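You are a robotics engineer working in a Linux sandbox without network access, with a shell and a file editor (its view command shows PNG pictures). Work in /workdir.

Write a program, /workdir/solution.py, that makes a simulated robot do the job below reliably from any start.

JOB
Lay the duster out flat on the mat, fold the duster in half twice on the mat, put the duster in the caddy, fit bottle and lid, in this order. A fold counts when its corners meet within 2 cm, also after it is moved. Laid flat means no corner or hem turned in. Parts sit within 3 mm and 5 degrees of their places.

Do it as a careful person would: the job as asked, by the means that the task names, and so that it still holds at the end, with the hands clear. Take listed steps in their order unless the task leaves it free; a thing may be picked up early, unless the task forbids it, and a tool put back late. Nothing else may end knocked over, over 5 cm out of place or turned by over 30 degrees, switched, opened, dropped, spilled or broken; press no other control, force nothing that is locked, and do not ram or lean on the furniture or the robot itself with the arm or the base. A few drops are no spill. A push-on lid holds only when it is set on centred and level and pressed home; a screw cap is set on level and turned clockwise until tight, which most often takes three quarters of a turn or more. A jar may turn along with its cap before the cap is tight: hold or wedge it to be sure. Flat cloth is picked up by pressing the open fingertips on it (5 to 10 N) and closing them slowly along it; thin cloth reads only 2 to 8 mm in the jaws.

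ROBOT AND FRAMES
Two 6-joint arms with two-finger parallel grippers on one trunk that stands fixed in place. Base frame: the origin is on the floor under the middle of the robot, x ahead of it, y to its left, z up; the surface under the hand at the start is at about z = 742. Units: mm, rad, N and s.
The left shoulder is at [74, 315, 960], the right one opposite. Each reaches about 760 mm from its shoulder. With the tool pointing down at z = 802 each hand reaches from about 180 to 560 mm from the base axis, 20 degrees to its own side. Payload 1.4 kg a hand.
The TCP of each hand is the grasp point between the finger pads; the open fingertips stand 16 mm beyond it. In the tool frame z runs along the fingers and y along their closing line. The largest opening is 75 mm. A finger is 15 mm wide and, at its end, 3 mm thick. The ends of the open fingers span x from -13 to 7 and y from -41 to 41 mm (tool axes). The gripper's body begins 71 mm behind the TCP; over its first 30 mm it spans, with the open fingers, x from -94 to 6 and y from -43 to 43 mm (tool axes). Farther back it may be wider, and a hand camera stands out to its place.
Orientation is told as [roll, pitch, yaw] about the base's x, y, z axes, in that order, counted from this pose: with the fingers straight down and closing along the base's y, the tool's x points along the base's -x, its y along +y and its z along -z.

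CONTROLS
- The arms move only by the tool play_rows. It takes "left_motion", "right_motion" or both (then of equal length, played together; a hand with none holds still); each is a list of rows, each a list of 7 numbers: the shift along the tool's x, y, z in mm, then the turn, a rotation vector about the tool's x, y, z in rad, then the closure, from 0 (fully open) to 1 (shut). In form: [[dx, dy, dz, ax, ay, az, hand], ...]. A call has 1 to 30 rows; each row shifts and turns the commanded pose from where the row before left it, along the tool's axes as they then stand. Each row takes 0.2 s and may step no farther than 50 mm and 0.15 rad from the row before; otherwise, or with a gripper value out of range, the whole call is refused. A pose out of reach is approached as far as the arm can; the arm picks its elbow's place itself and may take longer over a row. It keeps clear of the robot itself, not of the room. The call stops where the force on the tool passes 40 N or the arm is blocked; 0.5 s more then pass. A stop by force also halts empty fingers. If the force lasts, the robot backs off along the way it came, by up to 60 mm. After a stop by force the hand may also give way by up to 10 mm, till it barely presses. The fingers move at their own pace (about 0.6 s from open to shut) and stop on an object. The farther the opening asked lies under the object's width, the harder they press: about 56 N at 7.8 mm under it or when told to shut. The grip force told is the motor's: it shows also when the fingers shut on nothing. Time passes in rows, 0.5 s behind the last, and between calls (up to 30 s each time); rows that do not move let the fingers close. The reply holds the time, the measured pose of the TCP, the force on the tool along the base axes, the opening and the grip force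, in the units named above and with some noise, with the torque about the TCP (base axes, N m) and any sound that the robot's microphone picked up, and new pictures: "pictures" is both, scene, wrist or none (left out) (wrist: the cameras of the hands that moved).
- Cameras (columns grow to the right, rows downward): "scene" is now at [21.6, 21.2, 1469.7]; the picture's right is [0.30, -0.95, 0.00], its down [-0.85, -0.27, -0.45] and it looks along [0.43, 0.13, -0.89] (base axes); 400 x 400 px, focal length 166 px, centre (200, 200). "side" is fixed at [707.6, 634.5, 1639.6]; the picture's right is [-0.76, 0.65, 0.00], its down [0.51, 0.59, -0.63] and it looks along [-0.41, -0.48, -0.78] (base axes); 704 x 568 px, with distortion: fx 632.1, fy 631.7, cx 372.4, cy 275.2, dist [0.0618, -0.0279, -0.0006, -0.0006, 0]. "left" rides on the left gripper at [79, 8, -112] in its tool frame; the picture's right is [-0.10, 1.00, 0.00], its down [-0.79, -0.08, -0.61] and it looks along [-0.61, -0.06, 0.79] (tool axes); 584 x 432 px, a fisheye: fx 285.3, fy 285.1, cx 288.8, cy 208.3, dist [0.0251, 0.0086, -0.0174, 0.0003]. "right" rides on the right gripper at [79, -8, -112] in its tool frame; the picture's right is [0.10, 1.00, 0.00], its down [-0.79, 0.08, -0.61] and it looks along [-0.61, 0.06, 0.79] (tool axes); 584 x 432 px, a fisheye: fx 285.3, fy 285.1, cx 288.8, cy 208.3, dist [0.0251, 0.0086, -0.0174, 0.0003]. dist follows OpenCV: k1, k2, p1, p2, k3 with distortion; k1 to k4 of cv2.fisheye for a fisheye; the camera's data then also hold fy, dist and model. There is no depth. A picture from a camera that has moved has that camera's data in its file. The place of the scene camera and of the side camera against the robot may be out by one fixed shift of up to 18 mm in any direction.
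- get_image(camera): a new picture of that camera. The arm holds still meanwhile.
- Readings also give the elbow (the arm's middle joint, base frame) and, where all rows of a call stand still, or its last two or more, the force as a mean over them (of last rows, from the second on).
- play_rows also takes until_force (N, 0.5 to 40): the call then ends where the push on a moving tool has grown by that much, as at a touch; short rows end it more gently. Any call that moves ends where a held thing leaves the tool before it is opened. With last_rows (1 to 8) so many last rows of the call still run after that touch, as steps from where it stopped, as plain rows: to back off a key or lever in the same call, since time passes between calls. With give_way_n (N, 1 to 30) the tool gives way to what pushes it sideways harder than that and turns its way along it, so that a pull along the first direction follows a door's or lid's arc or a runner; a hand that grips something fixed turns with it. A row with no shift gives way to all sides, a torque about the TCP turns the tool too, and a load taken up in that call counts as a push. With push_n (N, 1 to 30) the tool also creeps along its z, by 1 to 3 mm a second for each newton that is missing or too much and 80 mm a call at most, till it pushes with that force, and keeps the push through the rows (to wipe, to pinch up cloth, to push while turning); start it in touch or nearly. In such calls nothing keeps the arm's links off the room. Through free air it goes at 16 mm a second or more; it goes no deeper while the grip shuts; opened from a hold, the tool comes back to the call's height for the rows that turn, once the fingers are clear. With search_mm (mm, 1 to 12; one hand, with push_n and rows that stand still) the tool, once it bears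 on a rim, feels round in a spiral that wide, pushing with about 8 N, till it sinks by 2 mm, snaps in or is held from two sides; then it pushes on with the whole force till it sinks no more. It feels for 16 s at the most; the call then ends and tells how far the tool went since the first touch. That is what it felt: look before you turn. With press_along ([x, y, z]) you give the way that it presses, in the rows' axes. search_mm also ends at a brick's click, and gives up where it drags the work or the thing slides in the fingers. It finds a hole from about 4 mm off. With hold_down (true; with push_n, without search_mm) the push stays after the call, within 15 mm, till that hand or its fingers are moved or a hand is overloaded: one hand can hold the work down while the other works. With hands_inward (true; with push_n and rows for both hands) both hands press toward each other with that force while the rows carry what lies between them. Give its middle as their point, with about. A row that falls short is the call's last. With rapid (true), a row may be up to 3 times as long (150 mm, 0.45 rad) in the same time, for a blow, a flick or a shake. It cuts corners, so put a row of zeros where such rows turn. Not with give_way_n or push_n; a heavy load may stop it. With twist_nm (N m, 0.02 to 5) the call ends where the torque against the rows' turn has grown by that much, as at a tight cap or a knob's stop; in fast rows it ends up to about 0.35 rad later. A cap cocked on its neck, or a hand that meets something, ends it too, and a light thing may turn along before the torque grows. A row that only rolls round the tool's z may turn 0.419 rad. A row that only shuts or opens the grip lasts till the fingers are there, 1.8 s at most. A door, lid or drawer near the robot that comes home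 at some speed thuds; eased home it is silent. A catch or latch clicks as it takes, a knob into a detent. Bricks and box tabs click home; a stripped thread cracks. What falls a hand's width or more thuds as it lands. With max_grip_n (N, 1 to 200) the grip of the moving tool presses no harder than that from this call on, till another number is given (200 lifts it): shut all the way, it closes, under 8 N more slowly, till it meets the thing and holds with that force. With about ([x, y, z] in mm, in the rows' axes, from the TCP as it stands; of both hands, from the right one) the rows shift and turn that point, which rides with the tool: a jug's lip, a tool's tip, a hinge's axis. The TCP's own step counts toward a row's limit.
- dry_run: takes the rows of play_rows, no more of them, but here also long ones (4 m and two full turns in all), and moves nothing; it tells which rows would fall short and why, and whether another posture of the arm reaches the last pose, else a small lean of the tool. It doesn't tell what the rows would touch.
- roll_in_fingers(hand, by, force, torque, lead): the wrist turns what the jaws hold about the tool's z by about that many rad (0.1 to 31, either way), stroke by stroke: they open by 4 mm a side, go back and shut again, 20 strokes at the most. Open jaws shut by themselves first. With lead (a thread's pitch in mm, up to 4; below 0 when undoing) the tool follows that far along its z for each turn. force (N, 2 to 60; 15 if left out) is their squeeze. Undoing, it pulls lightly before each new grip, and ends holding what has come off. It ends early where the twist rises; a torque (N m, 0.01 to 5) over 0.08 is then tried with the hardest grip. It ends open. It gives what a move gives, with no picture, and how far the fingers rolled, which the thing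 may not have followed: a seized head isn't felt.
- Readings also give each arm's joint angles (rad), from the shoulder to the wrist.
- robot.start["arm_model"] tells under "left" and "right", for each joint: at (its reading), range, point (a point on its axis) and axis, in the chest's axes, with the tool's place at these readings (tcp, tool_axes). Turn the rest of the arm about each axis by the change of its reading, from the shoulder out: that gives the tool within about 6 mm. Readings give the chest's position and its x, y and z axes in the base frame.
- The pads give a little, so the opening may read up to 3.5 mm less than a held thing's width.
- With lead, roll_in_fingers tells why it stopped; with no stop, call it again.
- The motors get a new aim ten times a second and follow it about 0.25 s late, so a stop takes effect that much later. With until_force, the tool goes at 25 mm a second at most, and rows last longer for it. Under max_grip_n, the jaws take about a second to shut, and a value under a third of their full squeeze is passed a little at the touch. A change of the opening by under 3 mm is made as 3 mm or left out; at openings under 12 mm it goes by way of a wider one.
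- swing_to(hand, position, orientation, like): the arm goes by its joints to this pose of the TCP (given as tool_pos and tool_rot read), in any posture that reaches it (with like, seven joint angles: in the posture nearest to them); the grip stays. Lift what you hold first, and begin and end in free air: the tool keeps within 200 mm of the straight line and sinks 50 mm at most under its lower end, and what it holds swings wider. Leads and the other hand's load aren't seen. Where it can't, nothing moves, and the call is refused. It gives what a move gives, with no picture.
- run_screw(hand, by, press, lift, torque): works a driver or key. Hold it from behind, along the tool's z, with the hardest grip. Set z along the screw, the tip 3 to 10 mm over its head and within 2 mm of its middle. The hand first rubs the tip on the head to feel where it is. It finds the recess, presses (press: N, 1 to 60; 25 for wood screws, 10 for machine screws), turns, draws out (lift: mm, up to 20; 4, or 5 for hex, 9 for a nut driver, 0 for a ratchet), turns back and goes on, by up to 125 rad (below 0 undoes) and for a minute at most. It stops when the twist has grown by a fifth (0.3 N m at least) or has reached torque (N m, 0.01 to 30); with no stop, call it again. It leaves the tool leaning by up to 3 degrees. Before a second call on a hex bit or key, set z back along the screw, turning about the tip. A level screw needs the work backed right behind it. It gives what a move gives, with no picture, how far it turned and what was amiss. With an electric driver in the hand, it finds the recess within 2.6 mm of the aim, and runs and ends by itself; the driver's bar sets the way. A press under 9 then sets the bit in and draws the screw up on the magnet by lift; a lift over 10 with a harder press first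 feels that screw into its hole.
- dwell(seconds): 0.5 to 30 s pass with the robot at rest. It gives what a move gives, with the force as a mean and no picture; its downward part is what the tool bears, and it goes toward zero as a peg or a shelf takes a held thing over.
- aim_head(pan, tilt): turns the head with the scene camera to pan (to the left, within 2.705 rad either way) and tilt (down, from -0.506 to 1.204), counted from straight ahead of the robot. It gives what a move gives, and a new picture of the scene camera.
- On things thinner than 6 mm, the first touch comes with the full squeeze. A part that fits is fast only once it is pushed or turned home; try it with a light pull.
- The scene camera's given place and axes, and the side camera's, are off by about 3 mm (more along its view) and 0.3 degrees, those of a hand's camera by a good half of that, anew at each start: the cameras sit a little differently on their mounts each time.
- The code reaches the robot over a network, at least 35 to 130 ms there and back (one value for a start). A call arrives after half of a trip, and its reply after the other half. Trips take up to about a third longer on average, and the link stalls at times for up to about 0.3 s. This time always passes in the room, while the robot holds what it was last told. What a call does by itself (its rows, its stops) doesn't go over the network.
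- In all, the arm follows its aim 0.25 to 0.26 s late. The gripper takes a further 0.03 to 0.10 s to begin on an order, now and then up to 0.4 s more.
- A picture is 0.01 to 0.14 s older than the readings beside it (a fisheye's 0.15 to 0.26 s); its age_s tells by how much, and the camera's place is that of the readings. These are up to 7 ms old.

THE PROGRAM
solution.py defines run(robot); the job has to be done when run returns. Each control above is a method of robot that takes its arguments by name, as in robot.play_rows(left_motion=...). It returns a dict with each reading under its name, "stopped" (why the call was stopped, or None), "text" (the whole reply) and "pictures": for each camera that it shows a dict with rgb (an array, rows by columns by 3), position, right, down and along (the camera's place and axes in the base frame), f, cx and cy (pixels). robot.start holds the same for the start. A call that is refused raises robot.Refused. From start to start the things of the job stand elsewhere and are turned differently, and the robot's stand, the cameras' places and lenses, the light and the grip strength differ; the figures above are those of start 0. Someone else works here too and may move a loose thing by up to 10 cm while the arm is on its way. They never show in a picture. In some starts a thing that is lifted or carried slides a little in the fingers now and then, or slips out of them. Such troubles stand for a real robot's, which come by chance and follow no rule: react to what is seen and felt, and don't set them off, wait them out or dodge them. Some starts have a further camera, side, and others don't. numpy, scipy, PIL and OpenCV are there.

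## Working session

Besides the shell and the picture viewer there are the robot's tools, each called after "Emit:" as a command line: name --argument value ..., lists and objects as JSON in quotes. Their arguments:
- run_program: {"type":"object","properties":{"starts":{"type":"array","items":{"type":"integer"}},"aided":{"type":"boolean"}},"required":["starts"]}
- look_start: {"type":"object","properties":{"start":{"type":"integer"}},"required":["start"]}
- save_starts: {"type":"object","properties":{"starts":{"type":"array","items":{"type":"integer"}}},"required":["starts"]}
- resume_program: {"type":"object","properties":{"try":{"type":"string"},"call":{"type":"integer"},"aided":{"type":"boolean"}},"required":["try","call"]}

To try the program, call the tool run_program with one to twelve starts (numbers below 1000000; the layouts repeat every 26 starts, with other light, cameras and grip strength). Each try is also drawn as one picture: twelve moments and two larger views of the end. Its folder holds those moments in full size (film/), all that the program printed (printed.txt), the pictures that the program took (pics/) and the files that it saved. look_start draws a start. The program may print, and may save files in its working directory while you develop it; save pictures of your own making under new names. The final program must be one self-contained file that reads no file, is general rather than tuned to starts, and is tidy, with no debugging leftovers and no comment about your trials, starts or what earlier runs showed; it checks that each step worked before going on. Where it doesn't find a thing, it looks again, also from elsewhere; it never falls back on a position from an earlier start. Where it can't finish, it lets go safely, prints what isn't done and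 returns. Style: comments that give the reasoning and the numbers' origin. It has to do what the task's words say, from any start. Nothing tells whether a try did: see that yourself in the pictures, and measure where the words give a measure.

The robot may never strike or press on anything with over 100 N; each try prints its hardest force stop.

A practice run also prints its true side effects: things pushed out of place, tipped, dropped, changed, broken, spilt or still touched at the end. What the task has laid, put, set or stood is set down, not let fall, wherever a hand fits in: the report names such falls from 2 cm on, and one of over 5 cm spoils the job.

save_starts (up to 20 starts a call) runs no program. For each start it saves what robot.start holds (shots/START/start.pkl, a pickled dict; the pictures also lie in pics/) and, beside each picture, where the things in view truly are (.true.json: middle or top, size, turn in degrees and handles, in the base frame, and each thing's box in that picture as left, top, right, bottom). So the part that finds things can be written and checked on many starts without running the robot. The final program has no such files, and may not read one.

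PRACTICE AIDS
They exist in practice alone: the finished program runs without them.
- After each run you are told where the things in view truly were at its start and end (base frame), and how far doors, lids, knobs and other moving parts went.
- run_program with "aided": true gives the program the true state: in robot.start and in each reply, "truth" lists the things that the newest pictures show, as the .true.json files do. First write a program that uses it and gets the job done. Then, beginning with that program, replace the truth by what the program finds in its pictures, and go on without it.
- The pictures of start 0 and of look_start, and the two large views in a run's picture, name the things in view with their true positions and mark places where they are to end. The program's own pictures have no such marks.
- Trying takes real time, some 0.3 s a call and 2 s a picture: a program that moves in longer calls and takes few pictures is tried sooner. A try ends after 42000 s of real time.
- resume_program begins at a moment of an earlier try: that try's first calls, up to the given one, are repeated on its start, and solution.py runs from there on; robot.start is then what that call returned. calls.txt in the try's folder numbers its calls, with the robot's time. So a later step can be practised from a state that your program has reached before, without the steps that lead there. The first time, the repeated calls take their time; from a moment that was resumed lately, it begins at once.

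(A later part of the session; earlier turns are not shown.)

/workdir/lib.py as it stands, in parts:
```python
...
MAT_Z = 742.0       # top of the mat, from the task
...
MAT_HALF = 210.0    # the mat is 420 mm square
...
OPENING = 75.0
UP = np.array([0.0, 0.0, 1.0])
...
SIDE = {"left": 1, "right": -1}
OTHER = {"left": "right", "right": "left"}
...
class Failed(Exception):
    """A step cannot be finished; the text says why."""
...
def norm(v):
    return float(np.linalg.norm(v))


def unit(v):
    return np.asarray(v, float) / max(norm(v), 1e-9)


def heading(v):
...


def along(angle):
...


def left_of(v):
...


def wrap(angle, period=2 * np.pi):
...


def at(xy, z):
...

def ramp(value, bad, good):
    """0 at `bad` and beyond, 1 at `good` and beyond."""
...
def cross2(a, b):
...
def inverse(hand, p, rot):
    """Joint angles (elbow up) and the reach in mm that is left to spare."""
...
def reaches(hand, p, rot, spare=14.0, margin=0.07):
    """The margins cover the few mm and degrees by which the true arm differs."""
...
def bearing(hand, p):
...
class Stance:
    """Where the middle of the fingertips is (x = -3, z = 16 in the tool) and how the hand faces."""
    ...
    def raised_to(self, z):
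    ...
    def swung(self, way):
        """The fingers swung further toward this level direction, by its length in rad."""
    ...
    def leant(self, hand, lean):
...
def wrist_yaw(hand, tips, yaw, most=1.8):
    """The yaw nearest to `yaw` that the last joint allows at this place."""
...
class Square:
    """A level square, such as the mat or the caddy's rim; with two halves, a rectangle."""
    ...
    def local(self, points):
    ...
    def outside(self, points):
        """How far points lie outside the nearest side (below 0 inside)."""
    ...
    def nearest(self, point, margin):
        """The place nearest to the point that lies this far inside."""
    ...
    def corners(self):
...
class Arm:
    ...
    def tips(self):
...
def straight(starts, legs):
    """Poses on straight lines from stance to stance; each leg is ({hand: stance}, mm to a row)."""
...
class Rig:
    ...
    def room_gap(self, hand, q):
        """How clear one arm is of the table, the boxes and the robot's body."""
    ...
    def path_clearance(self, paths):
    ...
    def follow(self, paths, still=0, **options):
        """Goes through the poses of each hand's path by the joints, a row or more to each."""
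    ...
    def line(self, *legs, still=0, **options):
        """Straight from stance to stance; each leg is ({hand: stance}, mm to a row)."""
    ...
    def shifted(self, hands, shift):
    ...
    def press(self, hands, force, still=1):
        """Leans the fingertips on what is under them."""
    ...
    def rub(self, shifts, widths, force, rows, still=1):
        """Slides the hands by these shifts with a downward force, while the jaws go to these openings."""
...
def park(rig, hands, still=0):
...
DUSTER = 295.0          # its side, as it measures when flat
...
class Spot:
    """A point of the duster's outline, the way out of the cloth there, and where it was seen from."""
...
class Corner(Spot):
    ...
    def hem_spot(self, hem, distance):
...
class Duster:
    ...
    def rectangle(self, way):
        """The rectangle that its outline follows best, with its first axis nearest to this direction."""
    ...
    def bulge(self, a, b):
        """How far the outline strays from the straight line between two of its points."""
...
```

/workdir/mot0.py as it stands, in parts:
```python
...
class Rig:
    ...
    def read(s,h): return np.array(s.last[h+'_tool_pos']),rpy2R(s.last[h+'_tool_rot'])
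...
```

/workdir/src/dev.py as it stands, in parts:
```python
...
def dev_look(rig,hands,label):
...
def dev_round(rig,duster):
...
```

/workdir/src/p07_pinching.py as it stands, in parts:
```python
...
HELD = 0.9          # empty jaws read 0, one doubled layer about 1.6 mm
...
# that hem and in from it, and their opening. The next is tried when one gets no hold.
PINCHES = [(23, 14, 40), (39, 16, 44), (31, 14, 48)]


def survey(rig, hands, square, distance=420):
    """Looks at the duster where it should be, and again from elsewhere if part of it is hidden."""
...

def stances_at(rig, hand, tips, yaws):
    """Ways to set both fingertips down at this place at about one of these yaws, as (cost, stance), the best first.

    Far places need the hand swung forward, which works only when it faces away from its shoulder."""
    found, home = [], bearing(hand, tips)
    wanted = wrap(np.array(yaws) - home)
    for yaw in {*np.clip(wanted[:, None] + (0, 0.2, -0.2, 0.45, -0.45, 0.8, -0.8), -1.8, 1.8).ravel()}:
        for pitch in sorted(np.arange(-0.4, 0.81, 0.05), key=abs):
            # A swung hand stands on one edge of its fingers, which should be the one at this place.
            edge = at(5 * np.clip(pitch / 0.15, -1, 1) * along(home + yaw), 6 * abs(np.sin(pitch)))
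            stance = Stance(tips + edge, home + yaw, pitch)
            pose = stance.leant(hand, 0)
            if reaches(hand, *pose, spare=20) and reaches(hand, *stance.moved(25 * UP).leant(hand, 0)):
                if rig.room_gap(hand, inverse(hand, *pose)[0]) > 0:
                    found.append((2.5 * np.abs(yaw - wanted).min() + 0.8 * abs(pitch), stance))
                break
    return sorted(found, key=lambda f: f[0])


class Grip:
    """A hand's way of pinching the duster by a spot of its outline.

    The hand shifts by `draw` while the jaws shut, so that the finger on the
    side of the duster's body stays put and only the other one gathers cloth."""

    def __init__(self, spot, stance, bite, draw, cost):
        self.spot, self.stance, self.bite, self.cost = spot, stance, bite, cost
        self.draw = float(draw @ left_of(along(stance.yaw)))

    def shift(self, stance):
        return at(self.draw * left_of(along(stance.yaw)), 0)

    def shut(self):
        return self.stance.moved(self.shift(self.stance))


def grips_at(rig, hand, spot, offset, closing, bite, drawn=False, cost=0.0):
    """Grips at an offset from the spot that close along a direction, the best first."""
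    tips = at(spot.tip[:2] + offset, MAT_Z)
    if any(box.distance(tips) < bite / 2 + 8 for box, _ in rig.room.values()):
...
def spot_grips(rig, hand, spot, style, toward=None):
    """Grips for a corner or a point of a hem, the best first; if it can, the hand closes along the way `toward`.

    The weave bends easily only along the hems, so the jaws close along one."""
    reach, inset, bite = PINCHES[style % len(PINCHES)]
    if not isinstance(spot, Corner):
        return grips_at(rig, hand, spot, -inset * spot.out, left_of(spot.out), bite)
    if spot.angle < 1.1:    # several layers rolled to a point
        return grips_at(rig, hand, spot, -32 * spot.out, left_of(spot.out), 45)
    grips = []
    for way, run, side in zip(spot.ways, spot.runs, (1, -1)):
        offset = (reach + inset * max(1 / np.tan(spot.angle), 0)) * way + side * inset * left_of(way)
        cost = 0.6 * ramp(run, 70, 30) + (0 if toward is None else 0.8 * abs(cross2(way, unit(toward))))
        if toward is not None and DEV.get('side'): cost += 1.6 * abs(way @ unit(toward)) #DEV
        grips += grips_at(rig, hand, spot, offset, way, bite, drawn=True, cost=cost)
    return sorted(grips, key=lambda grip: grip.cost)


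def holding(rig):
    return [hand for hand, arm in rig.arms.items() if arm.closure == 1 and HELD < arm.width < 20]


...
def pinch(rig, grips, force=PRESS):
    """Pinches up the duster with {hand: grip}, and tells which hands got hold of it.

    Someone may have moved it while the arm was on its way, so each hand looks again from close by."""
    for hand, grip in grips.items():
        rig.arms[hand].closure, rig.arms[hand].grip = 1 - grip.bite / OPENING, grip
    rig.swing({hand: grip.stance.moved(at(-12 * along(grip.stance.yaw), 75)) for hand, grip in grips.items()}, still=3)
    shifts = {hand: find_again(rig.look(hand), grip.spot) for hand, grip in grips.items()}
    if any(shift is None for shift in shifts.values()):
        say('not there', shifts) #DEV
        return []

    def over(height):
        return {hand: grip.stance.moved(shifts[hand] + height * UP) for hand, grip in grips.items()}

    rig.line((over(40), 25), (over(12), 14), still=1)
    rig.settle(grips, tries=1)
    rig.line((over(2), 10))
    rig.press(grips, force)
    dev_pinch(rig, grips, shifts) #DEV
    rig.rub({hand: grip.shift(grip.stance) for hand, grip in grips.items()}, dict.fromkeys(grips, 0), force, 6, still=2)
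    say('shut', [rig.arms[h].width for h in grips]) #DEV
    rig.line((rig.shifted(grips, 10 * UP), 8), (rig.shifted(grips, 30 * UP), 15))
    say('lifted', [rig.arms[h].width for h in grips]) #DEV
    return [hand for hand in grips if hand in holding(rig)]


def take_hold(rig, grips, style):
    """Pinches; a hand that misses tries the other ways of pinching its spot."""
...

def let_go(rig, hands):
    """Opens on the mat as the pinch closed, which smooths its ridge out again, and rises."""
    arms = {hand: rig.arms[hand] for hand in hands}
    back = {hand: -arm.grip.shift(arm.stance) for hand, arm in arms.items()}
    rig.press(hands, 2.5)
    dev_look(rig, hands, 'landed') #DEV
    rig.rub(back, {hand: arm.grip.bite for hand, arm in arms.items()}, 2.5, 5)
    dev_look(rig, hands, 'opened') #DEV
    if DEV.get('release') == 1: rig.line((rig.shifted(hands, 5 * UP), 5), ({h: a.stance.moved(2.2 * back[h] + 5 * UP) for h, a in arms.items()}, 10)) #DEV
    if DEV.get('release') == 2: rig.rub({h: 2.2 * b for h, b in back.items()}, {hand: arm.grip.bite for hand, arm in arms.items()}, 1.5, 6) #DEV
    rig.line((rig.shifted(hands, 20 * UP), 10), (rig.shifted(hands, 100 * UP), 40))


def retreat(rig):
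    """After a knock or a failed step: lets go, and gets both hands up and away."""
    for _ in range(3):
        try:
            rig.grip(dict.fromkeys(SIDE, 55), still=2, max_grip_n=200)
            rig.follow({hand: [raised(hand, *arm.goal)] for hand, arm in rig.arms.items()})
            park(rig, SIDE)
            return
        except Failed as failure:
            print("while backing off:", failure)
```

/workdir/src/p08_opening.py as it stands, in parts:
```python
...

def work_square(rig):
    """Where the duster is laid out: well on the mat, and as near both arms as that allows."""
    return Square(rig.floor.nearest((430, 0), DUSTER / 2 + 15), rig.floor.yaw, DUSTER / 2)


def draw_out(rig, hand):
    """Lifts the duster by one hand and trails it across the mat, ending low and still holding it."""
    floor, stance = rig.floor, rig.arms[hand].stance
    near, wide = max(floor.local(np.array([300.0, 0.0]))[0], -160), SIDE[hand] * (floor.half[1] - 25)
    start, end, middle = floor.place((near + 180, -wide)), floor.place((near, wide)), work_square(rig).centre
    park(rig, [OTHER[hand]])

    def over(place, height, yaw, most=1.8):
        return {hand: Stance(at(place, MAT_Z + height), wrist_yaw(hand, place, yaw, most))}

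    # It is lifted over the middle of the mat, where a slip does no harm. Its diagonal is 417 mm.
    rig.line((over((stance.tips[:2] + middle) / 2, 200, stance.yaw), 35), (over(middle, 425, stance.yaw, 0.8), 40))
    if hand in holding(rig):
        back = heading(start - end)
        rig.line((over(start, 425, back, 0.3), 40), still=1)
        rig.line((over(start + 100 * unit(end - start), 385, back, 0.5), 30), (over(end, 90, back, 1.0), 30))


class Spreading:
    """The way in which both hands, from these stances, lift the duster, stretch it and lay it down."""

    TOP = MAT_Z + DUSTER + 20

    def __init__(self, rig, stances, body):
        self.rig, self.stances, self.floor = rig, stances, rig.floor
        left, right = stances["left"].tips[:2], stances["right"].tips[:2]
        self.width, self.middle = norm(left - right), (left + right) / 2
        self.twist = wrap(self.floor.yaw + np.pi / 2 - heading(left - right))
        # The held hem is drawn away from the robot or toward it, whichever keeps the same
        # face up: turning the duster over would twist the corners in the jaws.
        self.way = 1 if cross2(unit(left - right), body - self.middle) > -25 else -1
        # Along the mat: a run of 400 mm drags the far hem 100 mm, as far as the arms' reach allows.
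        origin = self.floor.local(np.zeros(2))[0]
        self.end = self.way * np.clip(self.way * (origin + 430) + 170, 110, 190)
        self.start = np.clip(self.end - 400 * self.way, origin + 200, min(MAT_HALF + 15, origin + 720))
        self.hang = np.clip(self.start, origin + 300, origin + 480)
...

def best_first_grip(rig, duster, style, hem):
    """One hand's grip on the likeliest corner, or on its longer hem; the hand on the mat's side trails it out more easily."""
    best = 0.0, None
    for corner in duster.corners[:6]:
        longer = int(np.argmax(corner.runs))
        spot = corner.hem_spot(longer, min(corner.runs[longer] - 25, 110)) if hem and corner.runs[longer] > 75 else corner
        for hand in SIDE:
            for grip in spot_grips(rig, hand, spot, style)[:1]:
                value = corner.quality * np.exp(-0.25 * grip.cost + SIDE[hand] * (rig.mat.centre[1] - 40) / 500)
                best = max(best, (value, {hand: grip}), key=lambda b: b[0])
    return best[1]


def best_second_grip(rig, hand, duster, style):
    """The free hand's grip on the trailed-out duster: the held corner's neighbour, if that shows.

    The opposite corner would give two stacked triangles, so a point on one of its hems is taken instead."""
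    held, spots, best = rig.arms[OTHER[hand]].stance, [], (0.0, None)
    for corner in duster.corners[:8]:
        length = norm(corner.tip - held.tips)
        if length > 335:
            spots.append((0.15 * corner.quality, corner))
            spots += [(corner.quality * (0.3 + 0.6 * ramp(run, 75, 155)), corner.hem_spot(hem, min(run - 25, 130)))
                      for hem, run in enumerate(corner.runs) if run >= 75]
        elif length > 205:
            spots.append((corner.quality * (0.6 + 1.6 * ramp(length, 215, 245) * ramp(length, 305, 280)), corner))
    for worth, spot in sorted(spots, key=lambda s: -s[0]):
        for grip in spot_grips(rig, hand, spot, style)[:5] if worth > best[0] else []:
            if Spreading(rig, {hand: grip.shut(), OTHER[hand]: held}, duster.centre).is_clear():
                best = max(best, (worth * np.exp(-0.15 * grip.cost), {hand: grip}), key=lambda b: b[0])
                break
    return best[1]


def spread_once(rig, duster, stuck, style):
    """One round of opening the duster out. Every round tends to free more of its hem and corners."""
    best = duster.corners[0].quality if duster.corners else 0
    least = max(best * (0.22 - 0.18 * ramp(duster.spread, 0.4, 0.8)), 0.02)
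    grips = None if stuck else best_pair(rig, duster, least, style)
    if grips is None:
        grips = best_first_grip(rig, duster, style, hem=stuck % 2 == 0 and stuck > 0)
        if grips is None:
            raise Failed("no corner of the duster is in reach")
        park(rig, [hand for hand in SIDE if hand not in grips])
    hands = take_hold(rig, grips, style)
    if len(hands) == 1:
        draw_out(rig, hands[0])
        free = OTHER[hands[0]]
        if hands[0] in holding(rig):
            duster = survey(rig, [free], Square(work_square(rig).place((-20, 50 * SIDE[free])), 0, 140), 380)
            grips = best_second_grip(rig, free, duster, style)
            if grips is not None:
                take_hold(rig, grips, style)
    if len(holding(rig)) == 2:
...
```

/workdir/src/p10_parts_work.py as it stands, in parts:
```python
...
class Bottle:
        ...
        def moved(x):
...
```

```bash
cd /workdir; python3 - <<'E'
p='src/p07_pinching.py'; s=open(p).read()
a=s.index('def stances_at'); b=s.index('class Grip:')
s=s[:a]+'''def stances_at(rig, hand, tips, yaws, pitches=PITCHES):
    """Ways to set both fingertips down at this place at about one of these yaws, as (cost, stance), the best first.

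    Far places need the hand swung forward, which works only when it faces away from its shoulder."""
    found, home = [], bearing(hand, tips)
    wanted = wrap(np.array(yaws) - home)
    for yaw in {*np.clip(wanted[:, None] + (0, 0.2, -0.2, 0.45, -0.45, 0.8, -0.8), -1.8, 1.8).ravel()}:
        for pitch in pitches:
            # A swung hand stands on one edge of its fingers, which should be the one at this place.
            edge = at(5 * np.clip(pitch / 0.15, -1, 1) * along(home + yaw), 6 * abs(np.sin(pitch)))
            stance = Stance(tips + edge, home + yaw, pitch)
            pose = stance.leant(hand, 0)
            if (reaches(hand, *pose, spare=20) and reaches(hand, *stance.moved(25 * UP).leant(hand, 0))
                    and rig.room_gap(hand, inverse(hand, *pose)[0]) > 0):
                found.append((2.5 * np.abs(yaw - wanted).min() + 0.8 * abs(pitch), stance))
                break
    return sorted(found, key=lambda f: f[0])


'''+s[b:]
s=s.replace('''PINCHES = [(23, 14, 40), (39, 16, 44), (31, 14, 48)]
''','''PINCHES = [(23, 14, 40), (39, 16, 44), (31, 14, 48)]
PITCHES = sorted(np.arange(-0.5, 0.81, 0.1), key=abs)
SHUT = 0.0
''')
s=s.replace('''    def shut(self):
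        return self.stance.moved(self.shift(self.stance))
''','''    def shut(self):
        return self.stance.moved(self.shift(self.stance))

    def overhang(self, way):
        """How far the spot lies beyond the shut jaws in this direction, as the cloth lay."""
        return float((self.spot.tip - self.shut().tips)[:2] @ way)
''')
s=s.replace('''        cost = 0.6 * ramp(run, 70, 30) + (0 if toward is None else 0.8 * abs(cross2(way, unit(toward))))
        if toward is not None and DEV.get('side'): cost += 1.6 * abs(way @ unit(toward)) #DEV
''','''        cost = 0.6 * ramp(run, 70, 30) + (0 if toward is None else 2.5 * abs(way @ unit(toward)))
''')
s=s.replace('''the best first; if it can, the hand closes along the way `toward`.

    The weave bends easily only along the hems, so the jaws close along one."""''','''the best first; `toward` is the way to the other hand.

    The weave bends easily only along the hems, so the jaws close along one: if they can,
    across the way to the other hand, as the ridge in them would else run on as a long pleat."""''')
s=s.replace("if arm.closure == 1 and HELD < arm.width < 20]","if arm.closure > 0.96 and HELD < arm.width - (1 - arm.closure) * OPENING < 24]")
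s=s.replace('''dict.fromkeys(grips, 0), force, 6, still=2)
    say('shut', [rig.arms[h].width for h in grips]) #DEV''','''dict.fromkeys(grips, SHUT), force, 6, still=2)
    say('shut', [rig.arms[h].width for h in grips], [rig.arms[h].squeeze for h in grips]) #DEV''')
s=s.replace("say('lifted', [rig.arms[h].width for h in grips]) #DEV","say('lifted', [rig.arms[h].width - SHUT for h in grips]) #DEV")
a=s.index('def let_go'); b=s.index('def retreat')
s=s[:a]+'''def let_go(rig, hands, wider=22):
    """Opens on the mat as the pinch closed, and further, which smooths its ridge out again; then rises."""
    arms = {hand: rig.arms[hand] for hand in hands}
    widths = {hand: min(arm.grip.bite + wider, OPENING) for hand, arm in arms.items()}
    rig.press(hands, 2.5)
    rig.rub({hand: -arm.grip.shift(arm.stance) * widths[hand] / arm.grip.bite for hand, arm in arms.items()}, widths, 2.5, 7)
    dev_look(rig, hands, 'opened') #DEV
    rig.line((rig.shifted(hands, 20 * UP), 10), (rig.shifted(hands, 100 * UP), 40))


class Hold:
    """Both hands on the duster, to be moved and turned as one."""

    def __init__(self, stances):
        self.stances = stances
        left, right = stances["left"].tips[:2], stances["right"].tips[:2]
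        self.width, self.middle, self.line = norm(left - right), (left + right) / 2, heading(left - right)

    def yaw(self, hand, place, twist):
        """The hand's yaw, counted from its bearing, when it has turned along with the duster."""
        stance = self.stances[hand]
        home = bearing(hand, stance.tips)
        return wrap(stance.yaw - home) + twist + home - bearing(hand, place)

    def over(self, middle, height, twist, width):
        places = {hand: middle + side * along(self.line + twist) * width / 2 for hand, side in SIDE.items()}
        return {hand: Stance(at(place, MAT_Z + height), bearing(hand, place) + np.clip(self.yaw(hand, place, twist), -1.8, 1.8))
                for hand, place in places.items()}


'''+s[b:]
open(p,'w').write(s)

p='src/p08_opening.py'; s=open(p).read()
a=s.index('def work_square'); b=s.index('def best_first_grip')
s=s[:a]+'''def work_square(rig):
    """Where the duster is laid out: well on the mat, and as near both arms as that allows."""
    return Square(rig.floor.nearest((410, 0), DUSTER / 2 + 22), rig.floor.yaw, DUSTER / 2)


def shake(rig, hands):
    """Flaps the hanging duster to and fro; folds that only friction keeps fall open."""
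    dev_look(rig, [], 'unshaken') #DEV
    beats = [(-35, 70), (35, 0), (-35, 70), (35, 0), (-35, 70), (0, 0)]
    rig.follow({hand: [rig.arms[hand].stance.moved(at(ahead * rig.floor.axes[0], up)).pose(hand)
                       for ahead, up in np.repeat(beats, 2, axis=0)] for hand in hands}, still=3, rapid=True)
    dev_look(rig, [], 'shaken') #DEV


def draw_out(rig, hand):
    """Lifts the duster by one hand and trails it across the mat, ending low and still holding it."""
    floor, stance = rig.floor, rig.arms[hand].stance
    near, wide = max(floor.local(np.array([310.0, 0.0]))[0], -150), SIDE[hand] * (floor.half[1] - 30)
    start, end, middle = floor.place((near + 150, -wide)), floor.place((near, wide)), work_square(rig).centre
    park(rig, [OTHER[hand]])

    def over(place, height, yaw, most=1.8, pitch=0.0):
        return {hand: Stance(at(place, MAT_Z + height), wrist_yaw(hand, place, yaw, most), pitch)}

    # It is lifted over the middle of the mat, where a slip does no harm. Its diagonal is 417 mm.
    rig.line((over((stance.tips[:2] + middle) / 2, 200, stance.yaw), 35), (over(middle, 425, stance.yaw, 0.8), 40))
    if hand in holding(rig):
        if DEV.get('shake'): shake(rig, [hand]) #DEV
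        back = heading(start - end)
        rig.line((over(start, 425, back, 0.3), 40), still=1)
        # At the end the hand leans away from the duster, to make room for the other.
        rig.line((over(start + 100 * unit(end - start), 385, back, 0.5), 30), (over(end, 70, back, 1.0, 0.6), 30))


class Spreading(Hold):
    """The way in which both hands, from these stances, lift the duster, stretch it and lay it down.

    `overhang` tells how far the held hem is beyond each hand's jaws."""

    TOP = DUSTER + 20

    def __init__(self, rig, stances, body, grips=None):
        super().__init__(stances)
        self.rig, self.floor = rig, rig.floor
        self.twist = wrap(self.floor.yaw + np.pi / 2 - self.line)
        # The held hem is drawn away from the robot or toward it, whichever keeps the same
        # face up: turning the duster over would twist the corners in the jaws.
        self.way = 1 if cross2(along(self.line), body - self.middle) > -25 else -1
        self.overhang = dict.fromkeys(SIDE, 20.0)
        if grips:
            out = -self.way * left_of(unit((grips["left"].spot.tip - grips["right"].spot.tip)[:2]))
            self.overhang = {hand: np.clip(grip.overhang(out), 10, 62) for hand, grip in grips.items()}
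        beyond = np.mean([*self.overhang.values()])
        # Along the mat: the duster ends 22 mm inside its edge, or where the hands can still stand upright.
        # A run of 400 mm drags the free hem 100 mm, as far as the arms' reach and the leaflet allow.
        origin = self.floor.local(np.zeros(2))[0]
        edge = self.floor.half[0] - 22
        self.end = self.way * np.clip(self.way * (origin + 395) + 130, DUSTER - edge - beyond, edge - beyond)
        self.start = np.clip(self.end - 400 * self.way, origin + 200, min(MAT_HALF + 15, origin + 720))
        self.hang = np.clip(self.start, origin + 300, origin + 480)
        self.length = DUSTER - beyond

    def over(self, middle, height, twist, width):
        """Hands that are near each other lean apart."""
        inward = -0.6 * ramp(width, 280, 170) * along(self.line + twist)
        return {hand: stance.swung(SIDE[hand] * inward) for hand, stance in super().over(middle, height, twist, width).items()}

    def hold_at(self, ahead, height, width):
        """The hold so far along the mat; a wide one moves toward the mat's middle."""
        play = max(self.floor.half[1] - 22 - max(width, DUSTER) / 2, 0)
        middle = self.floor.place((ahead, np.clip(self.floor.local(np.zeros(2))[1], -play, play)))
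        return self.over(middle, height, self.twist, width)

    def lift(self):
        width = max(self.width - 12, min(self.width, 220), 160)
        top = self.hold_at(self.hang, self.TOP, width)
        centre = (top["left"].tips + top["right"].tips)[:2] / 2
        return [(self.over(self.middle + (centre - self.middle) * share, height, share * self.twist, width), 35)
                for share, height in ((0.1, 120), (0.4, 220), (0.8, 290))] + [(top, 35)]

    def landing(self, width):
        """The stances at the end, and how far the hands must turn against the duster to have them."""
        ends, cost = self.hold_at(self.end, 3, width), 0.0
        for hand, stance in ends.items():
            stance = stance.moved(at(self.way * (DUSTER - self.length - self.overhang[hand]) * self.floor.axes[0], 0))
            found = stances_at(self.rig, hand, stance.tips, [stance.yaw], [stance.pitch] if width < 220 else PITCHES)
            ends[hand] = found[0][1] if found else stance
            cost += abs(wrap(ends[hand].yaw - bearing(hand, stance.tips)) - self.yaw(hand, stance.tips, self.twist)) + (not found)
        if self.rig.path_clearance({hand: [stance.pose(hand)] for hand, stance in ends.items()}) < -5:
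            return self.hold_at(self.end, 5, width), cost + 1
        return ends, cost

    def is_clear(self):
        return self.rig.path_clearance(straight(self.stances, self.lift())) > -5

    def stretch(self):
        """Parts the hands until the soft arms stay behind their command, and tells the width.

        While it is less than a hem's, they pull harder: a fold may be all that holds."""
        arms = self.rig.arms
        width = norm(arms["left"].stance.tips - arms["right"].stance.tips)
        while width < DUSTER * np.sqrt(2) and len(holding(self.rig)) == 2:
            width += 22
            self.rig.line((self.hold_at(self.hang, self.TOP, width), 12), still=1)
            reached = norm(arms["left"].tips() - arms["right"].tips())
            say('stretch', width, reached, arms['left'].force, arms['right'].force) #DEV
            if width - reached > (13 if reached > 245 else 32):
                return max(reached - (4 if reached > 245 else 10), 150)
        return width

    def run(self):
        rig, way = self.rig, self.way
        rig.line(*self.lift())
        width = self.stretch()
        if len(holding(rig)) < 2:
            return
        if DEV.get('shake'): rig.line((self.hold_at(self.hang, self.TOP, width - 8), 12)); shake(rig, SIDE) #DEV
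        dev_look(rig, [], 'hang') #DEV
        ends, cost = self.landing(width)
        back, out = at(-way * self.floor.axes[0], 0), at(self.floor.axes[1], 0)
        say('lay way', way, 'start', float(self.start), 'end', float(self.end), 'twist', self.twist, 'width', width, 'overhang', np.array([*self.overhang.values()]), 'cost', float(cost)) #DEV
        # The free hem meets the mat while the hands move on, so it trails instead of curling
        # under. The hands land moving a little toward each other, so the corners trail too.
        rig.line((self.hold_at(self.start, self.length + 20, width), 30),
                 (self.hold_at(self.start + 120 * way, self.length - 45, width), 26),
                 ({hand: s.moved(45 * back + 28 * UP) for hand, s in ends.items()}, 30),
                 ({hand: s.moved(10 * back + 10 * UP) for hand, s in ends.items()}, 15),
                 ({hand: s.moved(-3 * SIDE[hand] * out) for hand, s in ends.items()}, 6))
        let_go(rig, SIDE)


def best_pair(rig, duster, least, style, pinched):
    """Grips for both hands on what is most likely one hem, or None if no pair is worth `least`.

    Once the duster lies fairly open, only a hem of full length has both its corners free. The
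    corners that were `pinched` last are better left to hang and trail, which smooths them."""
    pairs, fairly_open = [], ramp(duster.spread, 0.55, 0.7)
    for i, a in enumerate(duster.corners[:5]):
        for b in duster.corners[i + 1:9]:
            length = norm(a.tip - b.tip)
            worth = a.quality * (0.35 + 0.65 * ramp(b.quality, 0, 0.8))
            worth *= 0.3 + 0.7 * ramp(duster.bulge(a.tip, b.tip), 30, 12)
            worth *= 0.15 + 0.85 * ramp(length, 170 + 65 * fairly_open, 265 + 18 * fairly_open) * ramp(length, 330, 307)
            worth *= (1 - 0.15 * fairly_open) ** sum(norm(c.tip[:2] - place[:2]) < 75 for c in (a, b) for place in pinched)
            if worth > least and 200 < length < 370:
                pairs += [(worth, a, b), (worth, b, a)]
    best = least, None
    for worth, left, right in sorted(pairs, key=lambda p: -p[0]):
        if worth <= best[0] or left.tip[1] < right.tip[1] - 110:
            continue
        choices = [{"left": a, "right": b} for a in spot_grips(rig, "left", left, style, (right.tip - left.tip)[:2])[:7]
                   for b in spot_grips(rig, "right", right, style, (left.tip - right.tip)[:2])[:7]]
        for grips in sorted(choices, key=lambda grips: grips["left"].cost + grips["right"].cost)[:18]:
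            spreading = Spreading(rig, {hand: grip.shut() for hand, grip in grips.items()}, duster.centre, grips)
            value = worth * np.exp(-0.1 * (grips["left"].cost + grips["right"].cost) - 0.06 * abs(spreading.twist))
            if value > best[0]:
                value *= np.exp(-0.25 * spreading.landing(260)[1])
            if value > best[0] and spreading.is_clear():
                best = value, grips
    say('pair', best[0], least) #DEV
    return best[1]


'''+s[b:]
a=s.index('def best_second_grip')
s=s[:a]+'''def best_second_grip(rig, hand, duster, style):
    """The free hand's grip on the trailed-out duster: the held corner's neighbour, if that shows.

    The opposite corner would give two stacked triangles, so a point on one of its hems is taken instead.
    If the duster is still a lump, its far end will do, as the stretch opens it."""
    held, best = rig.arms[OTHER[hand]].stance, (0.0, None)
    end = duster.border[np.argmax(np.linalg.norm(duster.border - held.tips[:2], axis=1))]
    spots = [(0.03, Spot(end, unit(end - held.tips[:2]), duster.eye))]
    for corner in duster.corners[:8]:
        length = norm(corner.tip - held.tips)
        if length > 335:
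            spots.append((0.15 * corner.quality, corner))
            spots += [(corner.quality * (0.3 + 0.6 * ramp(run, 75, 155)), corner.hem_spot(hem, min(run - 25, 130)))
                      for hem, run in enumerate(corner.runs) if run >= 75]
        elif length > 130:
            neighbour = ramp(length, 215, 245) * ramp(length, 305, 280)
            spots.append((corner.quality * (0.2 + 0.4 * ramp(length, 130, 205) + 1.6 * neighbour), corner))
    for worth, spot in sorted(spots, key=lambda s: -s[0]):
        for grip in spot_grips(rig, hand, spot, style)[:8] if worth > best[0] else []:
            if Spreading(rig, {hand: grip.shut(), OTHER[hand]: held}, duster.centre).is_clear():
                best = max(best, (worth * np.exp(-0.15 * grip.cost), {hand: grip}), key=lambda b: b[0])
                break
    say('second', best[0], [(round(float(w), 2), int(norm(s.tip - held.tips))) for w, s in spots]) #DEV
    return best[1]


def spread_once(rig, duster, stuck, style, pinched):
    """One round of opening the duster out. Every round tends to free more of its hem and corners."""
    best = duster.corners[0].quality if duster.corners else 0
    least = max(best * (0.2 - 0.17 * ramp(duster.spread, 0.4, 0.8)), 0.02)
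    grips = None if stuck else best_pair(rig, duster, least, style, pinched)
    if grips is None:
        grips = best_first_grip(rig, duster, style, hem=stuck % 2 == 0 and stuck > 0)
        if grips is None:
            raise Failed("no corner of the duster is in reach")
        park(rig, [hand for hand in SIDE if hand not in grips])
    hands = take_hold(rig, grips, style)
    if len(hands) == 1:
        draw_out(rig, hands[0])
        free = OTHER[hands[0]]
        if hands[0] in holding(rig):
            duster = survey(rig, [free], Square(work_square(rig).place((-20, 30 * SIDE[free])), 0, 150), 380)
            grips = best_second_grip(rig, free, duster, style)
            if grips is not None:
                take_hold(rig, grips, style)
    if len(holding(rig)) == 2:
        grips = {hand: arm.grip for hand, arm in rig.arms.items()} if len(hands) == 2 else None
        Spreading(rig, {hand: arm.stance for hand, arm in rig.arms.items()}, duster.centre, grips).run()
    for hand in holding(rig):
        # With one hand left on it, it is trailed out and set down rather than dropped.
        if rig.arms[hand].stance.tips[2] > MAT_Z + 100:
            draw_out(rig, hand)
        rig.line(({hand: rig.arms[hand].stance.raised_to(MAT_Z + 6)}, 18))
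        let_go(rig, [hand])


def lies_flat(duster, mat):
    """A corner that is turned in falls short of the outline's rectangle; a turned-in hem or a pleat shortens a side."""
    box = duster.rectangle(mat.axes[0])
    stray = box.outside(duster.border)
    short = max(norm(c) - ((duster.border - box.centre) @ unit(c)).max() for c in box.corners() - box.centre)
    say('flat?', 2 * box.half, 'stray', float(stray.min()), float(stray.max()), 'short', float(short), 'out', float(mat.outside(duster.border).max()), 'yaw', box.yaw) #DEV
    return (not duster.unseen and 2 * box.half.min() > DUSTER - 11 and short < 8 and -12 < stray.min() and stray.max() < 9
            and mat.outside(duster.border).max() < 0)


def flatten(rig, rounds=14):
    """Opens the duster out until it lies flat on the mat, and returns how it lies."""
    work, before, stuck, pinched = work_square(rig), 0.0, 0, []
    for number in range(rounds):
        try:
            duster = survey(rig, SIDE, Square(work.centre, work.yaw, work.half + 30))
            style = 0
            if dev_round(rig, duster): return duster #DEV
            style = DEV['style'] #DEV
            if lies_flat(duster, rig.mat):
                return duster
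            # A round that opened nothing would only repeat itself: two layers were pinched as one.
            failed = duster.spread < min(before + 0.03, 0.62)
            stuck, before = stuck + failed, 0.0 if failed else duster.spread
            spread_once(rig, duster, stuck * failed, style, pinched)
            pinched = [arm.tips() for arm in rig.arms.values()]
        except Failed as failure:
            print("while opening out the duster:", failure)
            say('FAILED', failure) #DEV
            retreat(rig)
    raise Failed("the duster does not lie flat")
'''
open(p,'w').write(s)
E
grep -n "def take_stock" -A48 src/p10_parts_work.py; grep -n "def locate_caddy" -A28 src/p10_parts_work.py
```

```text
187:def take_stock(rig):
188-    """Finds the things round the mat, so that hands and duster keep off them."""
189-    locate(rig, Lid)
190-    bottle = rig.mat.local(locate(rig, Bottle)[0])
191-    locate_caddy(rig)
192-    del rig.room["things"]
193-    mat = rig.mat
194-    rig.room.update(leaflet_boxes(mat, max(MAT_HALF, bottle[0] + 16)))
195-    # The lid may lie partly on the mat, and the duster could sweep the bottle over.
196-    left = np.clip(min(mat.local(rig.room["lid"][0].corners())[:, 1].min() - 8, bottle[1] - 45), DUSTER / 2, MAT_HALF)
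197-    rig.floor = Square(mat.place((0, (left - MAT_HALF) / 2)), mat.yaw, (MAT_HALF, (left + MAT_HALF) / 2))
198-
199-
200-def backed(pose, distance):
201-    return pose[0] - distance * pose[1][:, 2], pose[1]
202-
203-
204-class Transfer:
205-    """One hand's way of taking a part from one pose to another; `grasp` is None if there is none."""
206-
207-    def __init__(self, rig, hand, part, source, target):
208-        self.rig, self.hand, self.part, self.source = rig, hand, part, source
209-        self.own = {name: rig.room.pop(name) for name in part.boxes(*source) if name in rig.room}
210-        self.height = self.clear_height(source[0], target[0])
211-        self.grasp, self.target = self.plan(target)
212-        rig.room.update(self.own)
213-        self.hold = None
214-
215-    def clear_height(self, a, b):
216-        """It is carried low, but over whatever stands in its way."""
217-        way = np.linspace(a, b, 40)
218-        tops = [top for name, (box, top) in self.rig.room.items()
219-                if "leaflet" not in name and box.distance(way).min() < self.part.radius + 15]
220-        return max([MAT_Z] + tops) + 18 + 0.06 * self.part.radius
221-
222-    def grasps(self):
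223-        """Poses of the tool at the part, those with the least forward swing first."""
224-        p, rot = self.source
225-        axis = rot[:, 2]
226-        point = p + self.part.grip_height * axis
227-        if axis[2] < 0.5:   # a bottle on its side; the fingertips stay clear of the table
228-            return [(point + 4 * UP, facing(heading(axis) + back, pitch))
229-                    for pitch in sorted(np.arange(-0.8, 0.81, 0.1), key=abs) for back in (0, np.pi)]
230-        lean, home = turn(np.cross(UP, axis)), bearing(self.hand, p)
231-        return [(point, lean @ facing(home + yaw, pitch))
232-                for pitch in np.arange(0, 1.3, 0.05) for yaw in sorted(np.arange(-0.9, 0.91, 0.15), key=abs)]
233-
234-    def workable(self, pose, rise):
235-        return all(reaches(self.hand, *other, spare=22) for other in (pose, (pose[0] + rise * UP, pose[1]), backed(pose, 80))) \
164:def locate_caddy(rig):
165-    """First where it was last seen, then anywhere on the table."""
166-    known = rig.caddy
167-    places = [Square(known.centre, 0, 130)] * 2 if known else []
168-    note_caddy(rig, search(rig, "caddy", lambda view, place: find_caddy(view, place, known), places + table_places(rig, -1)))
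169-
170-
171-def locate(rig, part):
172-    """The part's pose: first where it was last seen or let go of, then anywhere on the table."""
173-    last = rig.room.get(part.name)
174-    places = [Square(last[0].centre, 0, part.radius + more) for more in (50, 130)] if last else []
175-    side = 1 if last is None or last[0].centre[1] > 0 else -1
176-    p, rot = search(rig, part.name, lambda view, _: part.find(view, rig.mat), places + table_places(rig, side))
177-    if stands(p, rot):
178-        p[2] = MAT_Z if rig.mat.outside(p) < 0 else TABLE_Z
179-    rig.room.update(part.boxes(p, rot))
180-    return p, rot
181-
182-
183-def stands(p, rot):
184-    return p[2] < MAT_Z + 6 and rot[2, 2] > 0.99
185-
186-
187-def take_stock(rig):
188-    """Finds the things round the mat, so that hands and duster keep off them."""
189-    locate(rig, Lid)
190-    bottle = rig.mat.local(locate(rig, Bottle)[0])
191-    locate_caddy(rig)
192-    del rig.room["things"]
```

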